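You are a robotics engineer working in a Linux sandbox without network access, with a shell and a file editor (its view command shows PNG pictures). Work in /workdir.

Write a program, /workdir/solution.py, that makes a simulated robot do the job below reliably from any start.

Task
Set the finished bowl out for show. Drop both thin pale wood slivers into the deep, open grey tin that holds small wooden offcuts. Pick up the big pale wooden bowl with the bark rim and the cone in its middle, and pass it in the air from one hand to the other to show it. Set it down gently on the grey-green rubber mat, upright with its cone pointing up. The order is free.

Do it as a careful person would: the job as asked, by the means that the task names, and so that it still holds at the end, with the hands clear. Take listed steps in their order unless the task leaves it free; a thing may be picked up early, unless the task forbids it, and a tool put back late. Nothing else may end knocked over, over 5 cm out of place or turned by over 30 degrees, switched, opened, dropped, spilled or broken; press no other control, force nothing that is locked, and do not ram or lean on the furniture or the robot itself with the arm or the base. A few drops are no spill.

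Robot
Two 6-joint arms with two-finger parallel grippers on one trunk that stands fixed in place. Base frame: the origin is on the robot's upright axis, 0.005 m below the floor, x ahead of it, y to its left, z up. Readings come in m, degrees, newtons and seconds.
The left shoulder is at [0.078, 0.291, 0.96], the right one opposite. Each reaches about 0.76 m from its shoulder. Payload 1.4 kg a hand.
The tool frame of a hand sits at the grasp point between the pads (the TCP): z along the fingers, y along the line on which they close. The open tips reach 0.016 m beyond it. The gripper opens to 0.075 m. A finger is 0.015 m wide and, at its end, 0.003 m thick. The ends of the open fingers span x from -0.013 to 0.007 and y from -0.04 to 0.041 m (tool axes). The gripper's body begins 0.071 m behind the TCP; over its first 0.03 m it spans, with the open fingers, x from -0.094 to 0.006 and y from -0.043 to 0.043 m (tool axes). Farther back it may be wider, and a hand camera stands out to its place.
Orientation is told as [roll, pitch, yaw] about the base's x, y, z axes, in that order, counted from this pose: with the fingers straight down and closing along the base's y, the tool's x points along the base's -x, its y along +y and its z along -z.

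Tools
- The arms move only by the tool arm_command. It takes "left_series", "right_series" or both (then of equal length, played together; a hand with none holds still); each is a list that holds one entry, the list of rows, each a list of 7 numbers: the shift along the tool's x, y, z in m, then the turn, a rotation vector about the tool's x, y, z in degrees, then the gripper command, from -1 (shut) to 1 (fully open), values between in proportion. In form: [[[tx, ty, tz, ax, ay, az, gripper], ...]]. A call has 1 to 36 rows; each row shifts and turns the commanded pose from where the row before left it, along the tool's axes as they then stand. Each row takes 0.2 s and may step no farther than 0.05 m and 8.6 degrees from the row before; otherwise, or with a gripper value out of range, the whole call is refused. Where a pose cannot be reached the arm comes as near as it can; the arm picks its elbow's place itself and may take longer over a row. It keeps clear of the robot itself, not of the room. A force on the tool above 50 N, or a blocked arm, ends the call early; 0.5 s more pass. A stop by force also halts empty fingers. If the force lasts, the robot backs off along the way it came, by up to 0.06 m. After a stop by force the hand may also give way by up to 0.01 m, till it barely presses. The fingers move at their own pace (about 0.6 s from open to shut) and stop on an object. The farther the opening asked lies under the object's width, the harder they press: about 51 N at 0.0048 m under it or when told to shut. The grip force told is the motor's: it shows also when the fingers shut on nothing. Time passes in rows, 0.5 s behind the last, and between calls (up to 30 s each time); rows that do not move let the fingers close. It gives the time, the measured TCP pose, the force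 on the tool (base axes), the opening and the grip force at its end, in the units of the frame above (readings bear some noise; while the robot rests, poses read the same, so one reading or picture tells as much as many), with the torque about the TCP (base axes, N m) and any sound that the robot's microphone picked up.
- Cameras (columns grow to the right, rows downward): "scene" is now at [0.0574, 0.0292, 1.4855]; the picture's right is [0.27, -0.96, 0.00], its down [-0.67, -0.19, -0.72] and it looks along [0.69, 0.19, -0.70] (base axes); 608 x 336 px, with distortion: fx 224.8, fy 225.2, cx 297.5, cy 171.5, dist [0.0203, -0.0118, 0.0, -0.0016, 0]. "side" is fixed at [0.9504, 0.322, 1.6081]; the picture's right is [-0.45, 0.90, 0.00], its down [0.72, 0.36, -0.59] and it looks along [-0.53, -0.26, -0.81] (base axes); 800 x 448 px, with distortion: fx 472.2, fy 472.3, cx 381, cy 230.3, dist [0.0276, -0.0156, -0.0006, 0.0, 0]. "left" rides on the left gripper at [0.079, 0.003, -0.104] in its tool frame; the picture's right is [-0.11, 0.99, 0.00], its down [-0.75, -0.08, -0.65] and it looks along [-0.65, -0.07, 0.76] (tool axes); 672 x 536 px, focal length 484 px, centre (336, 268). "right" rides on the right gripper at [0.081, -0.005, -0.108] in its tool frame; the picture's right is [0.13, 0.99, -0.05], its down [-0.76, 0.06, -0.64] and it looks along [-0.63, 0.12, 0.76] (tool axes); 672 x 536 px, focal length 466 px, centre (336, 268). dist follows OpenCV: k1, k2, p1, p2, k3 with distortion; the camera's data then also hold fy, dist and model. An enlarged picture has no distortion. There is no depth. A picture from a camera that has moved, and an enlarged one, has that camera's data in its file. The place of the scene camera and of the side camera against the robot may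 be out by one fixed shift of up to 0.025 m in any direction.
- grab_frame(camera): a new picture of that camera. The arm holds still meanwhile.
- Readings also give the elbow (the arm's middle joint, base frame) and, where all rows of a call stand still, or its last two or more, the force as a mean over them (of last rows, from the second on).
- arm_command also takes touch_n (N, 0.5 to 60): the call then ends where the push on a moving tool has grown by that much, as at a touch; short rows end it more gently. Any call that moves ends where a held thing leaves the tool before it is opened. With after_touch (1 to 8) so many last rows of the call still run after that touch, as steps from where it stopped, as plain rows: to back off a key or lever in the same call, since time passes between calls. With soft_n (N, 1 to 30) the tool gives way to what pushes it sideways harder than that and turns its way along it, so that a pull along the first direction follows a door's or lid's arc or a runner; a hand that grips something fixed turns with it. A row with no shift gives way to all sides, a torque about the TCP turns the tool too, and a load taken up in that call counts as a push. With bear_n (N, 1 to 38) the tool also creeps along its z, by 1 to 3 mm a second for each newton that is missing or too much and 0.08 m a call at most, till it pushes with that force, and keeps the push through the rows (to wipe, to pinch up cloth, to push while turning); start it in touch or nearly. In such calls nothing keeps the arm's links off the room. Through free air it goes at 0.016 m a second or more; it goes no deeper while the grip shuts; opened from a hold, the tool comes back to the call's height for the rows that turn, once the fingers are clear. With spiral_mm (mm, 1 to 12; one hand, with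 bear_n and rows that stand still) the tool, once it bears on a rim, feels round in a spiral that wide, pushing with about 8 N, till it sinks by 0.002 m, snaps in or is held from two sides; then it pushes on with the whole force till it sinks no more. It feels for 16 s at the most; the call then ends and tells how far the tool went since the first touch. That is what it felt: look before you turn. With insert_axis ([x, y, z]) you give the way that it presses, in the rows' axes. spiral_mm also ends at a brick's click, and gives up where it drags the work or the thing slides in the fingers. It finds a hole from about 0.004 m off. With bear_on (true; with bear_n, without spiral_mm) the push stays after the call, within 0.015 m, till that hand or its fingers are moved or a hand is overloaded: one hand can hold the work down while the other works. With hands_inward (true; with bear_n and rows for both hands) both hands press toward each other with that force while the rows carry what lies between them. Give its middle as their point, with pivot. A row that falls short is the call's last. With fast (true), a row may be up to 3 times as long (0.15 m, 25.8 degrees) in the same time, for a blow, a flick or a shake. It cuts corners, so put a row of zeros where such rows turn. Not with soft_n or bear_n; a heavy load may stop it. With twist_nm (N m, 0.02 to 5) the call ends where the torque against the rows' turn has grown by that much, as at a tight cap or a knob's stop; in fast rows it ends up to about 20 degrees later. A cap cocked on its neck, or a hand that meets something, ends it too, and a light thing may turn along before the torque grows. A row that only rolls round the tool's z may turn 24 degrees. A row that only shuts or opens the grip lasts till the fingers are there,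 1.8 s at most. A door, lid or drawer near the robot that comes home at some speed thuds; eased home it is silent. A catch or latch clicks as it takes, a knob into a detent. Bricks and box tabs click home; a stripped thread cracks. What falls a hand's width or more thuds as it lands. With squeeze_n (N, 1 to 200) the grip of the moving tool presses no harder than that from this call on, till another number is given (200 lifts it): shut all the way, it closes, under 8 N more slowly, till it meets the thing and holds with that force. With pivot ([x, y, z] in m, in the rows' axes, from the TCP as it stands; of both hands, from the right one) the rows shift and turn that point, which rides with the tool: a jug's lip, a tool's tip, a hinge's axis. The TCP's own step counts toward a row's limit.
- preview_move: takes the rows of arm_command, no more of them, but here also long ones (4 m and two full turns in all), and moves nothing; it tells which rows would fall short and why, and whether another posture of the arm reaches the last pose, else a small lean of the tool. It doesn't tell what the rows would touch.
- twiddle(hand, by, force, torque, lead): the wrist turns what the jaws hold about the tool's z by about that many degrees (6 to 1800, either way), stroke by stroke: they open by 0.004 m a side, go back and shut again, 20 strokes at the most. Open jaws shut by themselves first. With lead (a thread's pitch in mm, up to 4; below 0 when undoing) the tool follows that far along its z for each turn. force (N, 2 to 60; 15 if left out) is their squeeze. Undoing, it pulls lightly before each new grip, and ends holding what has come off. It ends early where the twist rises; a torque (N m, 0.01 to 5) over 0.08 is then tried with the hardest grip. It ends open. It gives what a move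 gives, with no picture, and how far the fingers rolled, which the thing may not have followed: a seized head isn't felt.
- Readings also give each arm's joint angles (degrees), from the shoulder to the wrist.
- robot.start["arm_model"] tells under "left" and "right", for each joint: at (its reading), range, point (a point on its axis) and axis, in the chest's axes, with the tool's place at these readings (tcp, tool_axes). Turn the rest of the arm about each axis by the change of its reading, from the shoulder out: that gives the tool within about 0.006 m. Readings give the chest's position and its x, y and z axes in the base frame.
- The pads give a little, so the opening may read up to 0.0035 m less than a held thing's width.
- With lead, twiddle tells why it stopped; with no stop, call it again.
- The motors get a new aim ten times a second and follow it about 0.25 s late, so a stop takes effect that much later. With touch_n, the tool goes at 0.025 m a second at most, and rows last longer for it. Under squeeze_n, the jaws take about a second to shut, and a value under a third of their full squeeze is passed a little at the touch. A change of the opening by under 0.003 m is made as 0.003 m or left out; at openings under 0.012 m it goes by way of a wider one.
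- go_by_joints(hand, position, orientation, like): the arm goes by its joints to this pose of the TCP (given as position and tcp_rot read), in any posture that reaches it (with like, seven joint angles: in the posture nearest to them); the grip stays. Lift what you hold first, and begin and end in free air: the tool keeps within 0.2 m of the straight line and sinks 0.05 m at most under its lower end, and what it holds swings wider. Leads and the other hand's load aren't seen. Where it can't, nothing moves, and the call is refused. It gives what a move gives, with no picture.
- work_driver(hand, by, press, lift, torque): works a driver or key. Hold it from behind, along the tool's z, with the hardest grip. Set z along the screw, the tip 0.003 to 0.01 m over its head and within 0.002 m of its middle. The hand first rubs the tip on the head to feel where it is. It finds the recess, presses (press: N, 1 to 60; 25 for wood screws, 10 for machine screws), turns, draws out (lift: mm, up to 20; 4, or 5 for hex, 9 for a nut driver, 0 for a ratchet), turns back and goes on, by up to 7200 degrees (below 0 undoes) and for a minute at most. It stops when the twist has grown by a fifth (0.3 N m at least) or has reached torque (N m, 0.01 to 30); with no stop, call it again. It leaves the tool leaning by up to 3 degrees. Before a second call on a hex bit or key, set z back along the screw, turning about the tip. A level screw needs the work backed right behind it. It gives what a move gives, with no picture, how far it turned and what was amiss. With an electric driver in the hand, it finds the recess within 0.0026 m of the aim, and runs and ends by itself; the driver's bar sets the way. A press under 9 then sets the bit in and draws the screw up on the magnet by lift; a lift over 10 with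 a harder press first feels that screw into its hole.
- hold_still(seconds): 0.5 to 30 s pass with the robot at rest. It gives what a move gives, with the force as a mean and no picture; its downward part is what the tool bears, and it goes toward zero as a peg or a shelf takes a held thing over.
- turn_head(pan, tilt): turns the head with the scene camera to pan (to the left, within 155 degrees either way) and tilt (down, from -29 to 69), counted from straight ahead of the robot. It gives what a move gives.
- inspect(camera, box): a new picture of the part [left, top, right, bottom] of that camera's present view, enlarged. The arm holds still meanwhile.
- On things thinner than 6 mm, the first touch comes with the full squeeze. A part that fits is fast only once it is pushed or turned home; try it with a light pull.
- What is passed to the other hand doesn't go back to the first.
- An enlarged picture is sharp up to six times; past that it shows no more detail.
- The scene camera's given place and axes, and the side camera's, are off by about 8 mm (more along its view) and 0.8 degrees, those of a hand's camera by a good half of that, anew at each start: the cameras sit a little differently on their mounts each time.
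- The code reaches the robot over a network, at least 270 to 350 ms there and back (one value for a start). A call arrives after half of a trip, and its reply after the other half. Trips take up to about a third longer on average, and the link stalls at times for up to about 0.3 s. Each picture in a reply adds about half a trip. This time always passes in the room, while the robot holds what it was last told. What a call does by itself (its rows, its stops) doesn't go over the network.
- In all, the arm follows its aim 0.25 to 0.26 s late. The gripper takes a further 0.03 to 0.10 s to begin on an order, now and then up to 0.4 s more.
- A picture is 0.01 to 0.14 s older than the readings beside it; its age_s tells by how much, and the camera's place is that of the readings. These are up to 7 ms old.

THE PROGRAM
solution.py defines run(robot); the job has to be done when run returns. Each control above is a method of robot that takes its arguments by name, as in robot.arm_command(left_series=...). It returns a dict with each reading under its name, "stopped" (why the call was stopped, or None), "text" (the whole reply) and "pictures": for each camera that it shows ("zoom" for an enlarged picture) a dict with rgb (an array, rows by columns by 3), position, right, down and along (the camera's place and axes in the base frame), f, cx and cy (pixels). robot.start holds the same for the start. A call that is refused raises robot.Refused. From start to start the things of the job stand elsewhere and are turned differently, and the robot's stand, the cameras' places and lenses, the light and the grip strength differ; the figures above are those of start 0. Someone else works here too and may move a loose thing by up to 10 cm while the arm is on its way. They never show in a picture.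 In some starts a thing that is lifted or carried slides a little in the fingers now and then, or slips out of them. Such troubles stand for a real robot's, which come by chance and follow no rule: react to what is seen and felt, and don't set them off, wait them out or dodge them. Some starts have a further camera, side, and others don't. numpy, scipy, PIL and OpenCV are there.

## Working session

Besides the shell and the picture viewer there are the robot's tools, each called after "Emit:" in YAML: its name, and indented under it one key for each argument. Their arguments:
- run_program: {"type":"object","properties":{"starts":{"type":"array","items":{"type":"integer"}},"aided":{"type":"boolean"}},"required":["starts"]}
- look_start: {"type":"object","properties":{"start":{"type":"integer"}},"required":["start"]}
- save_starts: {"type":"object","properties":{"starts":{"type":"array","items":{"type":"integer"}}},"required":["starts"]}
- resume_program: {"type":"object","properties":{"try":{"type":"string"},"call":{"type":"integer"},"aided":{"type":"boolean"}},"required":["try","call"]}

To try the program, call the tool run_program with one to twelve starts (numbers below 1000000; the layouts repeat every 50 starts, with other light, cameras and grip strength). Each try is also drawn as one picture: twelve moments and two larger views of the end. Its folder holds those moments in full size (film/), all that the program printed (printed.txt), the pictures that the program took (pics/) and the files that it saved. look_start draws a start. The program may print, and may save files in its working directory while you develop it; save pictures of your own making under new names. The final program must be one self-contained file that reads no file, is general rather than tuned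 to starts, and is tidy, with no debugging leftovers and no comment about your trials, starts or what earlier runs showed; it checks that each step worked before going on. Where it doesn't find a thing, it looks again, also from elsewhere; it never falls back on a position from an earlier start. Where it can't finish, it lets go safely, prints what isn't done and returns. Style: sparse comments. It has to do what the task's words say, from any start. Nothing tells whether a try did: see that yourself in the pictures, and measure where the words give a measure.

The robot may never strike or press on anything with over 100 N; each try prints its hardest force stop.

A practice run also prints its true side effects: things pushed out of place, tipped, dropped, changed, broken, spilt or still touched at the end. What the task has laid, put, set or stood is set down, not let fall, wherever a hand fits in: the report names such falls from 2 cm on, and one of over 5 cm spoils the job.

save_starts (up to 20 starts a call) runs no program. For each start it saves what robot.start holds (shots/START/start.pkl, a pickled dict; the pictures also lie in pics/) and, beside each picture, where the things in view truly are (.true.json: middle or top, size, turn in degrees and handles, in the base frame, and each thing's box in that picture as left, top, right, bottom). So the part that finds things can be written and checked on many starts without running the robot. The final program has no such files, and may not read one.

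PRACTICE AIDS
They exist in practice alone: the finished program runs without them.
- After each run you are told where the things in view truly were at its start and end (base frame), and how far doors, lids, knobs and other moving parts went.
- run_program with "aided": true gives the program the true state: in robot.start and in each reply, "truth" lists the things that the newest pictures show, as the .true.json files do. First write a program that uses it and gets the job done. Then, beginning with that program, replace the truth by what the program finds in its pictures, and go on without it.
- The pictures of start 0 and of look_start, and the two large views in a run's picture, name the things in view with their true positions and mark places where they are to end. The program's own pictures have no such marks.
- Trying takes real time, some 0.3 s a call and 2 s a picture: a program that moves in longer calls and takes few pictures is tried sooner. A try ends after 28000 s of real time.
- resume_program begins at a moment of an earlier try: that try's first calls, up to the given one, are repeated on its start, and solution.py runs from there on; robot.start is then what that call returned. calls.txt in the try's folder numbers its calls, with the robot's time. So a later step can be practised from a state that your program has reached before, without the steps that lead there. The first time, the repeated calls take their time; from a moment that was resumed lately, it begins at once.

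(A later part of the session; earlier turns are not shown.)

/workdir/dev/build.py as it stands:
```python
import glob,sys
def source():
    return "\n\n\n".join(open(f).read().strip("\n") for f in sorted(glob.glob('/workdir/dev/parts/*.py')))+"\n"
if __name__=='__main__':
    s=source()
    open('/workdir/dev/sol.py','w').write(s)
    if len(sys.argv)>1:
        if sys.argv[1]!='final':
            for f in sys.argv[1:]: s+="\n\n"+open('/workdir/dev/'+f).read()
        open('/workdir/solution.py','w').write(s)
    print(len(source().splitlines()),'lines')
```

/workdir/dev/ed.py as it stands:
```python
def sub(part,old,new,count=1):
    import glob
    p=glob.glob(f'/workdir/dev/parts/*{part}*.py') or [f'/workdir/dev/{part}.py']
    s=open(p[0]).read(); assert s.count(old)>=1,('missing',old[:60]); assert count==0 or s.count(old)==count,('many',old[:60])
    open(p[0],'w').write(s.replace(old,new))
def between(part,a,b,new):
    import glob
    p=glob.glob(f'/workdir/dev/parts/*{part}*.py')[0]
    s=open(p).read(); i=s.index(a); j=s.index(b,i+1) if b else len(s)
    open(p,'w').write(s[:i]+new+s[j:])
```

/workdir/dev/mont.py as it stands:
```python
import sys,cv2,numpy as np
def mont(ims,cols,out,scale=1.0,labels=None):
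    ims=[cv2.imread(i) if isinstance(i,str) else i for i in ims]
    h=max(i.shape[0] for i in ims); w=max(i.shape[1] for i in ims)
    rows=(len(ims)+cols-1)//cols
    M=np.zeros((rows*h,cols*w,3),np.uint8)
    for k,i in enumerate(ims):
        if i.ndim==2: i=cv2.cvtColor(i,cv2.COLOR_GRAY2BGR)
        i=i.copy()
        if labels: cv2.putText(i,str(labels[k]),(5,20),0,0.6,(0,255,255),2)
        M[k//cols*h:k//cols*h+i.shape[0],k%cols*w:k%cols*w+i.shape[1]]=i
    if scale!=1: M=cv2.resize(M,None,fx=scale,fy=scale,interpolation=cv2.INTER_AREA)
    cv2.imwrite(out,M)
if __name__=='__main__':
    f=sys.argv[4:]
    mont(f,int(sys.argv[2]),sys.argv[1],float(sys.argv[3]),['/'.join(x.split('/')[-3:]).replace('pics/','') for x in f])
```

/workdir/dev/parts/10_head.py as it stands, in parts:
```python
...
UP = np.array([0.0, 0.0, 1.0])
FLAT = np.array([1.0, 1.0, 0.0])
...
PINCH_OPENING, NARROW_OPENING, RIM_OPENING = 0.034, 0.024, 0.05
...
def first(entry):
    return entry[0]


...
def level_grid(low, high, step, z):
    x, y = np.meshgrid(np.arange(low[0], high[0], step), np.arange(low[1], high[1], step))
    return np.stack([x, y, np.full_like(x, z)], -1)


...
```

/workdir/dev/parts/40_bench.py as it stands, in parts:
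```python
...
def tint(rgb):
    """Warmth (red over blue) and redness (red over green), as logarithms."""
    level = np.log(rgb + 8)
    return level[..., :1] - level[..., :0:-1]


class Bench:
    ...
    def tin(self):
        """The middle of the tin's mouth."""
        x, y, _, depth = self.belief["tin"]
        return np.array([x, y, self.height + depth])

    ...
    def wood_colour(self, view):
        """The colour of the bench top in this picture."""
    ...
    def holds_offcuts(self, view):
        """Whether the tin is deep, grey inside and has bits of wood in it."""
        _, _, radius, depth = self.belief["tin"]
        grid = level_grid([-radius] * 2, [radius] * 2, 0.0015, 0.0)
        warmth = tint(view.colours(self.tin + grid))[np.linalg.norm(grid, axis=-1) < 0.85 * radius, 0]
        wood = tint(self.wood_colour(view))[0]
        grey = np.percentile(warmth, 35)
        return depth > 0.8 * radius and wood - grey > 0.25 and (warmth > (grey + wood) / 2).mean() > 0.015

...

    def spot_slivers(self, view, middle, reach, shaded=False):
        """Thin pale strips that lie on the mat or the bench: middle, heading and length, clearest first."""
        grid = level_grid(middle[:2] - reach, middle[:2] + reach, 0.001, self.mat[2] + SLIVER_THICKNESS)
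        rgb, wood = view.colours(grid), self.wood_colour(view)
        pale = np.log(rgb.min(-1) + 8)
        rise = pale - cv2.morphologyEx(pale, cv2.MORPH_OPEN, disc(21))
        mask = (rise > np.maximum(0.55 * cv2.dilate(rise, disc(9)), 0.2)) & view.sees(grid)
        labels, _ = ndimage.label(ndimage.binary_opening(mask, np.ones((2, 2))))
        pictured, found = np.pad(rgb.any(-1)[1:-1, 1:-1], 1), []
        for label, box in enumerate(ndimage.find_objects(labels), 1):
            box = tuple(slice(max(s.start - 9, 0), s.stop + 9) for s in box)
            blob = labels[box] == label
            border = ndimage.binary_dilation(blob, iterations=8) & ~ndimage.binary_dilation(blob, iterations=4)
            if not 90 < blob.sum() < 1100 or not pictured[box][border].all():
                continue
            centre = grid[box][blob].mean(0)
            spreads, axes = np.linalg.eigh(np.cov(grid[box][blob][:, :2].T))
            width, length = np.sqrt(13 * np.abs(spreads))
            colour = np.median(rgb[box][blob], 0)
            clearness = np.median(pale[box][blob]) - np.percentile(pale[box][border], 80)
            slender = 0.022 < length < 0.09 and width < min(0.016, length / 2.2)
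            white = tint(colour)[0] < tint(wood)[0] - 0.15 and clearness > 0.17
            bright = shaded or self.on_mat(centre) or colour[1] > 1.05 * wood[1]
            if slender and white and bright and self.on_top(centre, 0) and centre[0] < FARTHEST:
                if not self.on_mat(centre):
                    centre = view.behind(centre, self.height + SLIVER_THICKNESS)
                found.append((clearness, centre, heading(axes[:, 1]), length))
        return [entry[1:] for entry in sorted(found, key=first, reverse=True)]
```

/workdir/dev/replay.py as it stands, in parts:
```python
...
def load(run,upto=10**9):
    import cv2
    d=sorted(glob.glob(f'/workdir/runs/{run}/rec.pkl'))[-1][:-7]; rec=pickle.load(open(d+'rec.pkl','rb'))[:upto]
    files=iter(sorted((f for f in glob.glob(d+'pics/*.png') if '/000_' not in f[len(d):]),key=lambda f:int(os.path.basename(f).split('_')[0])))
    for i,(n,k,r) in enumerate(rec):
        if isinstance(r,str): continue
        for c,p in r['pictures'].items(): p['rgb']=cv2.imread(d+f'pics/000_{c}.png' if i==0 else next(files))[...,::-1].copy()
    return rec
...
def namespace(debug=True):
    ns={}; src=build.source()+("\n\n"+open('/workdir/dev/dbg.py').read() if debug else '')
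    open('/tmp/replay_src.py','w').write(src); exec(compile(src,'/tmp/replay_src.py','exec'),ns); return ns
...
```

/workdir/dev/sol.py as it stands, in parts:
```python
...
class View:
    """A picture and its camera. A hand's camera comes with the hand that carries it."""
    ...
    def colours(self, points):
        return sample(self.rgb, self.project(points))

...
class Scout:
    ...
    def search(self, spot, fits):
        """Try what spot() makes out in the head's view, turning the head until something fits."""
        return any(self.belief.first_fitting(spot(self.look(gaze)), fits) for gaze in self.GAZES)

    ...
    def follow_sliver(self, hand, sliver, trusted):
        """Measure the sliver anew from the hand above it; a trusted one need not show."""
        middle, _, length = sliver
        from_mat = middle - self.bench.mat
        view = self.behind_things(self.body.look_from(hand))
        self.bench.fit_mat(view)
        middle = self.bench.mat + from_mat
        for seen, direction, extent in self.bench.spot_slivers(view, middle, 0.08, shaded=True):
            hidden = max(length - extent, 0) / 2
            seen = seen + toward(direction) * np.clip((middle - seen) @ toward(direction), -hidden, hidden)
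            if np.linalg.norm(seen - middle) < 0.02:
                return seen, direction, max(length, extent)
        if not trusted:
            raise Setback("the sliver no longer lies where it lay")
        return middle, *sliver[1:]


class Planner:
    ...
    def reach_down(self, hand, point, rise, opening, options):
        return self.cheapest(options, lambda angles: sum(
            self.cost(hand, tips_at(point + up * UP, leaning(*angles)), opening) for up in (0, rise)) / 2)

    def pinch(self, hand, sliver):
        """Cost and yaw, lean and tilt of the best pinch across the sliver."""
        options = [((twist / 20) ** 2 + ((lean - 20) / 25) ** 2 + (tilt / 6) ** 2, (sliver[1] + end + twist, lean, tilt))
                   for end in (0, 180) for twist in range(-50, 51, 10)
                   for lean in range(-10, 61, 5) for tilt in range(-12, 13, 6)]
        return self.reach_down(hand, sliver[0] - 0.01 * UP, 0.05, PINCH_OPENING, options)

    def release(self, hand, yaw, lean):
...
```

```bash
cd /workdir/runs; grep -v -E "let_go|fit bowl|fit mat scene|park|withdraw|survey|find_sl|fit tin scene FAILED" 018_start27/out.txt | awk '$1>=129 && $1<=141 || $1>212' | cut -c1-150 | head -150 | grep -v "mv l"; cd 018_start27;  python /workdir/dev/mont.py /tmp/m.jpg 3 0.75 o020*slivers* o036*slivers* o061*slivers* o117*slivers* o137*slivers* o151*slivers*
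```

```text
129   206       slivers scene [('[541 -373 859]', -178, 39, '[-1 -2 2]')]
129   206     plan_pinch -> (7.37,right,(-27.5,40,0)) 0.6s
129   206     pick_sliver (right,([0.541 -0.373 0.859],-178,0.0387),R(z-28,x152),True)
129   206       travel (right,([0.506 -0.354 0.951],R(z-28,x152)),0.034)
130   216         mv r [269 -317 1068] e [-1 -1 -3] [0.1 0.4 -0.2] q [-4 -20 101 78 90 -0] w34.1/0 F [-1 -1 -2] 
131   219         mv r [505 -354 955] e [-0 0 3] [-0.1 -0.3 0.7] q [-4 14 101 26 102 19] w34.1/0 F [-1 -1 0] 
132   219       fit mat right FAILED err [3 -2 -1]
132   219       slivers right []
133   222       mv r [530 -370 903] e [-4 -0 -0] [-0.1 0.5 -0.2] q [-6 23 101 18 102 18] w34.1/0 F [-4 2 0] 
134   222       fit mat right FAILED err [3 -2 -1]
134   222       slivers right [('[543 -376 859]', -180, 36, '[1 -5 2]')]
135   225       mv r [536 -373 885] e [2 0 6] [-0.3 -0.7 -0.3] q [-6 25 103 13 102 18] w24.0/0 F [0 1 2] 
136   227       mv r [535 -372 878] e [0 0 -1] [0.1 -0.2 -0.0] q [-6 25 104 12 101 17] w24.0/0 F [1 1 2] 
137   227       fit mat right FAILED err [3 -2 -1]
137   227       slivers right [('[543 -377 859]', 179, 39, '[1 -6 2]')]
138   230       mv r [537 -373 872] e [1 0 10] [0.1 -0.5 -0.0] q [-6 26 104 10 101 17] w24.0/0 F [-2 1 7] 
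139   233       mv r [540 -376 871] e [5 -3 10] [-0.5 -1.3 0.0] q [-6 27 104 9 101 17] w0.0/45 F [-2 0 6] 
140   236       mv r [543 -370 872] e [8 3 11] [0.4 -2.2 0.8] q [-6 26 104 8 100 17] w22.8/0 F [-1 1 5] 
140   236     recover (the fingers did not get the sliver)
141   239           mv r [499 -354 911] e [3 -2 -4] [0.1 0.1 0.3] q [-4 15 109 17 102 19] w23.0/0 F [4 -1 0] 
213   395           mv r [149 -495 1068] e [4 -2 -2] [0.1 0.0 0.4] q [-64 -19 100 77 90 0] w48.5/0 F [2 -1 0] 
218   395       fit tin scene 0.97 err [4 -5]
220   395 attempt (method)
220   395   clear_slivers ()
226   400       fit tin scene 0.95 err [3 -4]
230   400       slivers scene []
231   400       slivers scene []
231   400       look_from_hands ([0.517 -0.139 0.860])
232   412         mv r [306 -220 1037] e [-1 -3 -2] [0.2 0.4 0.1] q [19 -11 101 69 89 -1] w74.4/0 F [-2 -1 -1] 
235   418         mv r [149 -495 1071] e [3 -2 -0] [-0.1 -0.2 0.3] q [-65 -19 100 78 90 0] w74.4/0 F [-0 0 1] 
235   418       fit mat left 1.00 err [4 -3 -1]
235   418       slivers left []
235   418       fit mat right 0.94 err [4 -3 -1]
235   418       slivers right []
235   418       look_from_hands ([0.560 -0.445 0.915])
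236   424         mv r [311 -378 1041] e [2 -2 1] [0.2 -0.1 0.1] q [-17 -19 109 60 90 -0] w74.4/0 F [1 -1 2] 
239   431         mv r [149 -494 1069] e [4 -2 -1] [0.0 0.1 0.3] q [-64 -19 100 78 90 0] w74.4/0 F [2 -1 1] 
239   431       fit mat left 1.00 err [4 -3 -1]
239   431       slivers left []
239   431       fit mat right 0.95 err [4 -3 -1]
239   431       slivers right [('[571 -387 859]', 165, 22, '[-3 2 2]')]
239   431     plan_pinch -> (6.09,right,(355,20,6)) 0.5s
239   431     pick_sliver (right,([0.571 -0.387 0.859],165,0.0222),R(z11,x173),False)
239   431       travel (right,([0.551 -0.392 0.962],R(z11,x173)),0.034)
240   435         mv r [264 -355 1068] e [0 -3 -4] [0.4 0.5 -0.3] q [-15 -20 101 78 89 -1] w34.6/0 F [-2 0 -2] 
241   439         mv r [553 -396 964] e [2 -4 2] [-0.5 -0.2 -0.6] q [-14 48 39 72 80 -5] w34.6/0 F [-8 2 -3] 
242   439       fit mat right FAILED err [4 -3 -1]
242   439       slivers right []
242   439     recover (the sliver no longer lies where it lay)
243   442           mv r [542 -397 998] e [3 -1 4] [-0.5 -0.5 -0.3] q [-14 49 31 80 80 -5] w34.6/0 F [-8 3 -3] 
244   446             mv r [149 -495 1070] e [4 -2 -1] [0.2 0.1 0.3] q [-64 -19 100 78 90 0] w34.6/0 F [2 -1 2] 
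249   446       fit tin scene 0.97 err [4 -4]
253   446       slivers scene []
254   446       slivers scene []
254   446       look_from_hands ([0.517 -0.139 0.860])
255   458         mv r [308 -220 1038] e [1 -3 -2] [0.1 0.2 -0.0] q [19 -11 101 69 90 -1] w74.4/0 F [-2 -1 -0] 
258   464         mv r [150 -496 1069] e [4 -3 -1] [-0.2 -0.1 0.3] q [-64 -19 100 77 90 0] w74.4/0 F [1 -1 3] 
258   464       fit mat left 1.00 err [4 -3 -1]
258   464       slivers left []
258   464       fit mat right 0.97 err [4 -3 -1]
258   464       slivers right []
258   464       look_from_hands ([0.560 -0.445 0.915])
259   470         mv r [312 -379 1040] e [3 -3 -0] [0.1 -0.0 0.2] q [-17 -19 109 60 90 -1] w74.4/0 F [0 -1 1] 
262   477         mv r [150 -496 1070] e [5 -3 -1] [-0.2 -0.1 0.2] q [-64 -19 100 77 90 1] w74.4/0 F [1 -1 3] 
262   477       fit mat left 1.00 err [4 -3 -1]
262   477       slivers left []
262   477       fit mat right 0.95 err [4 -3 -1]
262   477       slivers right [('[572 -388 859]', 164, 23, '[-2 1 2]')]
262   477     plan_pinch -> (5.84,right,(354,20,6)) 0.5s
262   477     pick_sliver (right,([0.572 -0.388 0.859],164,0.0233),R(z10,x172),True)
262   477       travel (right,([0.551 -0.393 0.962],R(z10,x172)),0.034)
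263   481         mv r [265 -355 1068] e [2 -3 -3] [0.3 0.4 -0.1] q [-14 -19 100 77 90 -1] w34.6/0 F [-1 -0 -1] 
264   485         mv r [553 -397 964] e [2 -4 2] [-0.4 -0.0 -0.4] q [-14 49 39 72 80 -4] w34.6/0 F [-7 1 -2] 
265   485       fit mat right FAILED err [4 -3 -1]
265   485       slivers right []
266   488       mv r [573 -394 910] e [4 -4 5] [-0.5 -0.6 0.1] q [-13 52 46 61 80 -4] w34.6/0 F [2 -0 2] 
267   490       mv r [567 -391 894] e [-1 -1 -11] [0.2 1.1 0.1] q [-13 52 49 60 80 -4] w34.6/0 F [6 -3 0] 
268   492       mv r [568 -389 901] e [-1 1 -4] [0.1 0.6 0.1] q [-13 51 49 60 80 -4] w34.6/0 F [-2 1 -1] 
269   492       fit fingers FAILED right
269   492       fit mat right FAILED err [4 -3 -1]
269   492       slivers right [('[572 -389 859]', 156, 31, '[-2 -0 2]')]
270   495       mv r [570 -390 881] e [1 1 0] [0.2 0.2 0.0] q [-13 51 54 55 80 -4] w23.5/0 F [6 -2 0] 
271   495       fit fingers FAILED right
271   495       fit mat right FAILED err [4 -3 -1]
271   495       slivers right [('[570 -380 859]', 157, 25, '[-6 1 2]')]
272   498       mv r [580 -386 877] e [10 -4 15] [-0.2 -2.8 -0.0] q [-12 50 57 50 79 -3] w23.5/0 F [6 -3 4] 
273   501       mv r [582 -390 881] e [12 -7 18] [-1.9 -3.4 -0.4] q [-12 49 57 49 81 -3] w6.2/45 F [1 -0 5] 
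274   504       mv r [571 -385 922] e [1 -3 -3] [-0.0 0.5 -0.3] q [-12 52 42 66 80 -3] w6.0/44 F [-9 3 -3] 
274   504     bin_sliver (right,354,20)
274   504       travel (right,([0.555 -0.444 0.975],R(z-16,x164)),0)
275   506         mv r [557 -442 960] e [2 2 -16] [1.4 2.1 1.0] q [-17 40 56 55 86 -0] w5.8/28 F [2 -1 -2] 
275   506       reach_into_tin (right,R(z-16,x164))
276   506         fit tin right FAILED err [11 35]
277   512         mv r [151 -495 1069] e [6 -3 -2] [0.6 -0.0 0.4] q [-64 -19 100 78 90 1] w5.8/28 F [1 -0 0] 
318   540       travel (right,([0.555 -0.444 0.975],R(z-16,x164)),0)
319   545         mv r [263 -368 1066] e [3 -3 -5] [0.8 0.6 -0.3] q [-18 -19 100 77 89 -0] w5.8/28 F [0 -1 0] 
320   549         mv r [552 -445 969] e [-3 -2 -6] [0.5 1.6 -0.2] q [-17 38 57 55 87 0] w5.8/28 F [-6 2 -3] 
320   549       reach_into_tin (right,R(z-16,x164))
321   549         fit tin right FAILED err [18 41]
322   554         mv r [151 -495 1067] e [6 -2 -4] [0.7 -0.1 0.4] q [-64 -19 100 77 90 1] w5.5/26 F [2 -2 0] 
363   583         MAT MOVED
363   583       travel (right,([0.555 -0.444 0.975],R(z-16,x164)),0)
364   588         mv r [262 -366 1065] e [2 -1 -6] [0.9 0.9 -0.1] q [-18 -19 101 78 89 -0] w5.3/25 F [-1 -1 -4] 
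365   592         mv r [553 -445 970] e [-2 -1 -5] [0.5 1.6 -0.2] q [-17 39 56 55 87 0] w5.3/25 F [-1 0 -1] 
365   592       reach_into_tin (right,R(z-16,x164))
366   592         fit tin right FAILED err [16 41]
367   598         mv r [151 -495 1068] e [6 -3 -3] [0.6 -0.2 0.3] q [-64 -19 100 77 90 1] w4.1/23 F [2 -1 0] 
406   625     recover (the tin was not reached)
406   625         travel (right,([0.570 -0.383 0.925],R(z10,x172)),0)
407   630           mv r [266 -348 1065] e [1 -1 -6] [1.0 1.0 -0.1] q [-13 -19 101 78 89 -0] w3.8/29 F [-1 -0 -3] 
408   634           mv r [572 -387 922] e [2 -4 -3] [-0.1 0.5 -0.7] q [-12 53 41 66 80 -3] w3.1/25 F [4 -1 0] 
409   636         mv r [585 -393 911] e [16 -10 36] [-2.8 -4.6 -0.6] q [-12 49 52 54 82 -3] w4.3/30 F [4 -1 10] 
410   640         mv r [576 -386 878] e [6 -4 3] [-0.3 -0.7 -0.1] q [-12 51 54 54 80 -3] w25.2/0 F [-5 0 1] 
411   642           mv r [550 -388 926] e [4 -2 -14] [-0.0 1.3 -0.2] q [-13 46 52 63 80 -4] w25.2/0 F [1 0 -2] 
412   647             mv r [152 -496 1069] e [6 -4 -2] [-0.2 -0.1 0.3] q [-64 -19 100 77 90 1] w25.2/0 F [1 0 0] 
417   647       fit tin scene 1.00 err [22 -4]
419   647       MAT MOVED
421   647       slivers scene []
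422   647       slivers scene []
422   647       look_from_hands ([0.535 -0.134 0.859])
423   659         mv r [311 -221 1040] e [4 -3 0] [0.5 -0.1 0.1] q [18 -12 102 68 89 -1] w74.9/0 F [-0 -1 1] 
426   665         mv r [152 -496 1068] e [7 -4 -2] [-0.2 0.1 0.4] q [-64 -19 100 77 91 1] w74.9/0 F [1 -2 3] 
426   665       fit mat left 1.00 err [5 -2 -2]
426   665       slivers left []
426   665       fit mat right 0.97 err [5 -2 -2]
426   665       slivers right []
426   665       look_from_hands ([0.598 -0.429 0.915])
427   672         mv r [317 -366 1037] e [5 -2 -3] [0.3 0.5 -0.0] q [-14 -20 111 57 90 -0] w74.9/0 F [2 -1 2] 
430   679         mv r [150 -497 1068] e [5 -4 -3] [-0.2 -0.2 0.1] q [-64 -19 100 77 90 0] w74.9/0 F [1 -0 2] 
430   679       fit mat left 1.00 err [5 -2 -2]
430   679       slivers left []
430   679       fit mat right 1.00 err [5 -3 -1]
430   679       slivers right []
430   679     uncover ([0.525 -0.140 0.858])
430   679       aside -> (21.4,(([0.112 -0.041 0.064],R(z160,x-110)),([0.462 -0.263 0.856],R(z117,x-105)))) 0.0s
430   679       pick_bowl (right,([0.112 -0.041 0.064],R(z160,x-110)))
430   679         grip_bowl (right,([0.112 -0.041 0.064],R(z160,x-110)))
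430   679           travel (right,([0.428 -0.289 1.034],R(z55,x145)),0.05)
```

View /tmp/m.jpg

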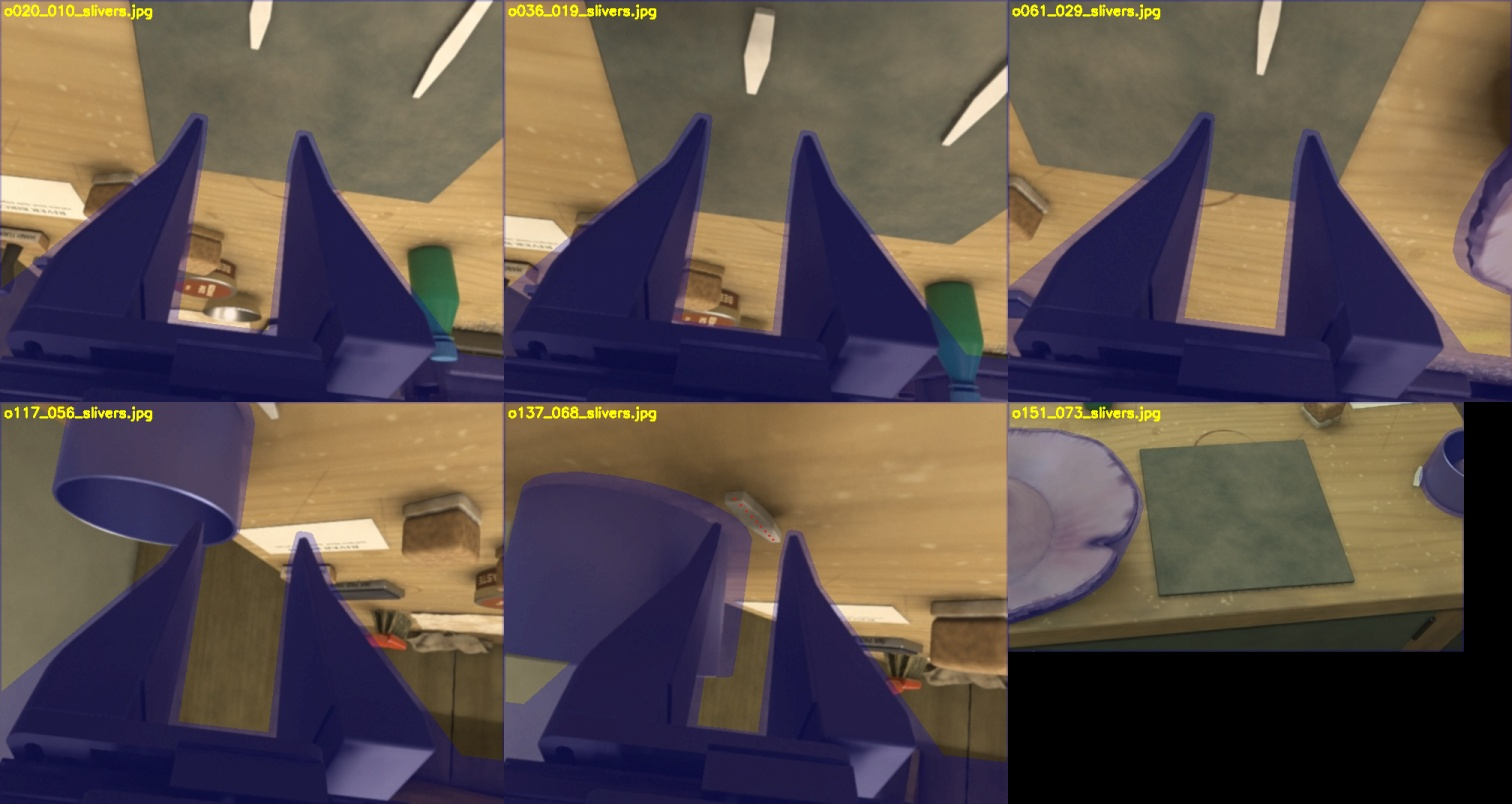

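```bash
cd /workdir/runs; for d in 00[5-9]_* 01[0235]_*; do [ -f $d/out.txt ] && grep -q -E "recover \((a move|the sliver was lost|the fingers)" $d/out.txt && { echo == $d; grep -B5 -A30 -E "recover \((a move|the sliver was lost|the fingers)" $d/out.txt | grep -E "recover|NOTE|slivers scene| w[0-9]\.| w1[01]\." | cut -c1-175 | head -8; }; done; grep -h "held thing left" */out.txt | head -2 | cut -c1-400
```

```text
== 010_start0
 64   117     mv r [481 43 818] e [-2 -4 -13] [-1.2 0.8 0.2] q [41 61 50 50 105 36] w7.9/9 F [3 3 -1] 
 65   119       NOTE arm_command {'stopped': 'stopped in row 6 (right hand): the held thing left the tool; the commanded pose is now the measured one', 'stopped in row 6 (righ
 66   120   recover (a move was cut short: stopped in row 6 (right hand): the held thing left the tool; the commanded pose is now the measured one)
 78   132   slivers scene [('[491 27 775]', 161, 51, '[-5 -6 6]')]
 89   162     mv r [490 29 786] e [3 -2 9] [-0.4 -0.7 0.1] q [42 62 57 44 115 56] w7.8/22 F [-4 -4 4] 
== 012_start12
101   174         mv l [420 342 967] e [1 4 -7] [-0.2 1.0 1.1] q [-29 -5 137 0 52 55] w11.2/55 F [-0 -0 -10] W7.7/7.9
103   178       NOTE arm_command stopped in row 10 (left hand): the held thing left the tool; the commanded pose is now the measured one
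104   179   recover (a move was cut short: stopped in row 10 (left hand): the held thing left the tool; the commanded pose is now the measured one)
105   182         mv l [400 326 1051] e [-0 -1 -5] [-0.1 0.6 0.1] q [-32 3 111 38 25 20] w0.0/42 F [-0 -2 -2] W0.0/0.2
106   186           mv l [153 481 1070] e [-1 -2 -1] [-0.2 0.2 -0.1] q [-65 -20 100 78 90 0] w0.0/42 F [-1 2 3] W0.0/0.4
146   211 recover (the bowl was not found standing)
== 013_start39
  3     4 recover (a move was cut short: row 6 steps farther than a row can; nothing moved)
== 015_start21
107   183       mv r [635 -330 864] e [4 -1 10] [-0.5 -1.4 0.1] q [3 55 54 43 124 56] w0.0/46 F [-2 -1 3] 
108   186       mv r [630 -330 914] e [-1 -1 -2] [-0.4 0.0 0.1] q [3 56 42 56 124 56] w0.0/46 F [2 -0 0] 
108   186     recover (the fingers did not get the sliver)
109   188           mv r [601 -295 957] e [-2 -1 -12] [0.3 1.4 0.1] q [7 51 40 67 125 61] w0.0/46 F [1 -1 -2] 
110   194             mv r [149 -493 1068] e [-1 0 -4] [0.4 0.1 0.2] q [-65 -20 101 78 90 -1] w0.0/46 F [0 2 -2] 
119   194       slivers scene []
 65   119       NOTE arm_command {'stopped': 'stopped in row 6 (right hand): the held thing left the tool; the commanded pose is now the measured one', 'stopped in row 6 (right hand)': 'the held thing left the tool; the commanded pose is now the measured one'}
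 66   120   recover (a move was cut short: stopped in row 6 (right hand): the held thing left the tool; the commanded pose is now the measured one)
```

```bash
cd /workdir/dev; cat > /tmp/e.py <<'E'
from ed import *
sub('40_bench','''    def spot_slivers(self, view, middle, reach, shaded=False):
        """Thin pale strips that lie on the mat or the bench: middle, heading and length, clearest first."""''','''    def spot_slivers(self, view, middle, reach, expected=False):
        """Thin pale strips that lie on the mat or the bench: middle, heading and length, clearest first.

        An expected one may be in shadow or cut off by the picture's border.
        """''')
sub('40_bench','or not pictured[box][border].all():','or not (expected or pictured[box][border].all()):')
sub('40_bench','bright = shaded or','bright = expected or')
sub('50_scout','shaded=True','expected=True')
sub('60_planner','''        """Cost and yaw, lean and tilt of the best pinch across the sliver."""
        options = [((twist / 20) ** 2 + ((lean - 20) / 25) ** 2 + (tilt / 6) ** 2, (sliver[1] + end + twist, lean, tilt))
                   for end in (0, 180) for twist in range(-50, 51, 10)
                   for lean in range(-10, 61, 5) for tilt in range(-12, 13, 6)]
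        return self.reach_down(hand, sliver[0] - 0.01 * UP, 0.05, PINCH_OPENING, options)
''','''        """Cost and yaw, lean and tilt of the best pinch across the sliver; none if it lies against the tin."""
        middle, direction, _ = sliver
        if np.linalg.norm((middle - self.bench.tin) * FLAT) < self.bench.belief["tin"][2] + NARROW_OPENING / 2:
            return np.inf, None
        options = [((twist / 20) ** 2 + ((lean - 20) / 25) ** 2 + (tilt / 6) ** 2, (yaw + twist, lean, tilt))
                   for yaw in (direction, direction + 180) for twist in range(-50, 51, 10)
                   for lean in range(-10, 61, 5) for tilt in range(-12, 13, 6)]
        return self.reach_down(hand, middle - 0.01 * UP, 0.05, PINCH_OPENING, options)
''')
E
PYTHONPATH=. python /tmp/e.py; python build.py dbg.py; cd /workdir/runs; grep -v -E "let_go|fit bowl|fit mat scene|park|withdraw|survey|find_sl|fit tin scene FAILED" 018_start27/out.txt | awk '$1>=430' | grep -v "mv " | cut -c1-150 | head -60; cat ../dev/summ.py
```

```text
1681 lines
430   679       fit mat left 1.00 err [5 -2 -2]
430   679       slivers left []
430   679       fit mat right 1.00 err [5 -3 -1]
430   679       slivers right []
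430   679     uncover ([0.525 -0.140 0.858])
430   679       aside -> (21.4,(([0.112 -0.041 0.064],R(z160,x-110)),([0.462 -0.263 0.856],R(z117,x-105)))) 0.0s
430   679       pick_bowl (right,([0.112 -0.041 0.064],R(z160,x-110)))
430   679         grip_bowl (right,([0.112 -0.041 0.064],R(z160,x-110)))
430   679           travel (right,([0.428 -0.289 1.034],R(z55,x145)),0.05)
445   709         carry (right,([0.528 -0.142 0.909],R(z0,x-105)),0.02)
447   713         carry (right,([0.528 -0.142 0.909],R(z0,x-105)),0.09)
449   717       carry (right,([0.462 -0.263 0.906],R(z117,x-105)),0.09)
451   721       set_down (right,([0.462 -0.263 0.856],R(z117,x-105)))
451   721         carry (right,([0.462 -0.263 0.868],R(z117,x-105)),0.03)
454   730         release_bowl (right)
462   742       fit tin scene 1.02 err [23 -10]
466   742       slivers scene []
467   742       slivers scene []
467   742       look_from_hands ([0.522 -0.139 0.859])
471   759       fit mat left 0.92 err [8 -3 -2]
471   759       slivers left []
471   759       fit mat right 0.97 err [8 -3 -2]
471   759       slivers right []
471   759       look_from_hands ([0.597 -0.438 0.909])
475   773       fit mat left 0.93 err [8 -3 -2]
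475   773       slivers left []
475   773       fit mat right FAILED err [8 -3 -2]
475   773       slivers right []
475   773 attempt (method)
475   773   show_bowl ()
481   774       fit tin scene 1.00 err [17 -15]
483   774     retake_bowl ()
483   774       pick_bowl (right,([0.102 -0.086 0.071],R(z140,x-130)))
483   774         grip_bowl (right,([0.102 -0.086 0.071],R(z140,x-130)))
483   774           travel (right,([0.306 -0.399 1.023],R(z38,x125)),0.05)
496   804         carry (right,([0.464 -0.274 0.909],R(z0,x-105)),0.02)
498   809         carry (right,([0.464 -0.274 0.909],R(z0,x-105)),0.09)
500   813     stand_bowl (right)
501   813       carry (right,([0.520 -0.140 0.909],R(z0,x-105)),0.09)
504   818       set_down (right,([0.520 -0.140 0.859],R(z0,x-105)))
504   818         carry (right,([0.520 -0.140 0.871],R(z0,x-105)),0.03)
507   828         release_bowl (right)
515   840       fit tin scene 0.99 err [11 -8]
521   840       fit tin scene 0.98 err [10 -7]
525   848       fit tin scene 0.99 err [13 -6]
530   848       fit tin scene 0.99 err [8 -2]
534   855       fit tin scene 0.99 err [11 -11]
539   855       fit tin scene 1.00 err [4 -6]
543   861       fit tin scene 0.99 err [16 -11]
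548   861       fit tin scene 1.00 err [6 -3]
import sys,re,glob
for pat in sys.argv[1:]:
  for d in sorted(glob.glob(f'/workdir/runs/{pat}*'),key=lambda d:[int(x) for x in re.findall(r'\d+',d)]):
    L=open(d+'/out.txt').read().splitlines(); out=[]
    num=lambda s:[float(x) for x in s.split()]
    pc=[re.search(r'-> \((.*?),(\w+),(.*?)\) ',l).groups() for l in L if 'plan_pinch ->' in l]
    hc=[re.search(r'-> \((.*?),',l).group(1) for l in L if 'handover ->' in l]
    F=[num(re.search(r'F \[(.*?)\]',l).group(1)) for l in L if ' mv ' in l]
    E=[num(re.search(r' e \[(.*?)\]',l).group(1)) for l in L if ' mv ' in l]
    sh={k:min([float(m.group(1)) for l in L for m in [re.search(f'fit {k} '+r'(\d\.\d\d)',l)] if m] or [9]) for k in('bowl scene','tin scene','tin right')}
    tilt=max([int(m.group(1)) for l in L for m in [re.search(r'tilt (\d+)',l)] if m] or [-1])
    print(d.split('/')[-1],'pinch',' '.join(f'{c}{h[0]}' for c,h,a in pc),'hand',*hc,'F%.0f'%max(sum(x*x for x in f)**.5 for f in F),'e%.0f'%max(sum(x*x for x in f)**.5 for f in E),'sh',*sh.values(),'tilt',tilt)
    for l in L:
        if re.search('FAILED|NOTE|REFUSED|recover|MOVED|uncover|Error',l) and 'fingers FAILED' not in l: print('     ',re.sub(' +',' ',l)[:130])
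```

```bash
cd /workdir/dev; cat > tinm.py <<'E'
import replay,state,glob,os,numpy as np,re
ns=replay.namespace(False); globals().update({k:ns[k] for k in 'tint level_grid View'.split()})
seen=set()
for d in sorted(glob.glob('/workdir/runs/01[3578]_*'))[::-1]:
    s=d.split('start')[1]; S=sorted(glob.glob(d+'/state*.pkl'))
    if not S or s in seen: continue
    seen.add(s); rec=replay.load(os.path.basename(d),20); j,v,st=state.load(ns,S[0]); b=j.bench
    i=[int(l.split()[0]) for l in open(d+'/out.txt') if re.search(r'fit tin scene (0\.[89]|1\.)',l)][0]
    view=View(rec[i][2]['pictures']['zoom'],j.belief,'scene')
    _, _, radius, depth = j.belief["tin"]
    grid = level_grid([-radius] * 2, [radius] * 2, 0.0015, 0.0)
    warmth = tint(view.colours(b.tin + grid))[np.linalg.norm(grid, axis=-1) < 0.85 * radius, 0]
    wood = tint(b.wood_colour(view))[0]; grey = np.percentile(warmth, 35)
    print(s,f'r{radius*1000:.0f} d/r {depth/radius:.2f} grey {wood-grey:.2f} bits {(warmth > (grey + wood) / 2).mean():.3f}',end=' | ')
E
python tinm.py
```

```text
38 r47 d/r 1.24 grey 0.44 bits 0.107 | 34 r43 d/r 1.22 grey 0.65 bits 0.167 | 33 r45 d/r 1.22 grey 0.58 bits 0.194 | 32 r46 d/r 1.20 grey 0.61 bits 0.186 | 29 r43 d/r 1.23 grey 0.60 bits 0.144 | 27 r49 d/r 1.26 grey 0.50 bits 0.088 | 24 r43 d/r 1.20 grey 0.62 bits 0.210 | 31 r43 d/r 1.25 grey 0.58 bits 0.114 | 30 r42 d/r 1.23 grey 0.45 bits 0.151 | 25 r50 d/r 1.24 grey 0.53 bits 0.073 | 39 r49 d/r 1.21 grey 0.50 bits 0.198 | 23 r42 d/r 1.23 grey 0.49 bits 0.141 | 22 r45 d/r 1.25 grey 0.42 bits 0.129 | 21 r48 d/r 1.24 grey 0.42 bits 0.150 | 19 r48 d/r 1.23 grey 0.58 bits 0.162 | 17 r41 d/r 1.24 grey 0.49 bits 0.168 | 16 r49 d/r 1.23 grey 0.41 bits 0.112 | 15 r44 d/r 1.24 grey 0.58 bits 0.162 | 14 r46 d/r 1.24 grey 0.61 bits 0.119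 | 13 r43 d/r 1.19 grey 0.48 bits 0.170 | 5 r44 d/r 1.21 grey 0.53 bits 0.179 | 37 r50 d/r 1.24 grey 0.37 bits 0.105 | 36 r48 d/r 1.24 grey 0.57 bits 0.134 | 35 r43 d/r 1.22 grey 0.59 bits 0.182 | 28 r48 d/r 1.20 grey 0.50 bits 0.161 | 26 r48 d/r 1.24 grey 0.64 bits 0.102 | 20 r51 d/r 1.23 grey 0.62 bits 0.114 | 18 r46 d/r 1.21 grey 0.57 bits 0.173 | 
```

```bash
cd /workdir/dev; sed -i 's/wood - grey > 0.25 and/wood - grey > 0.2 and/' parts/40_bench.py; python build.py dbg.py
```

```text
1681 lines
```

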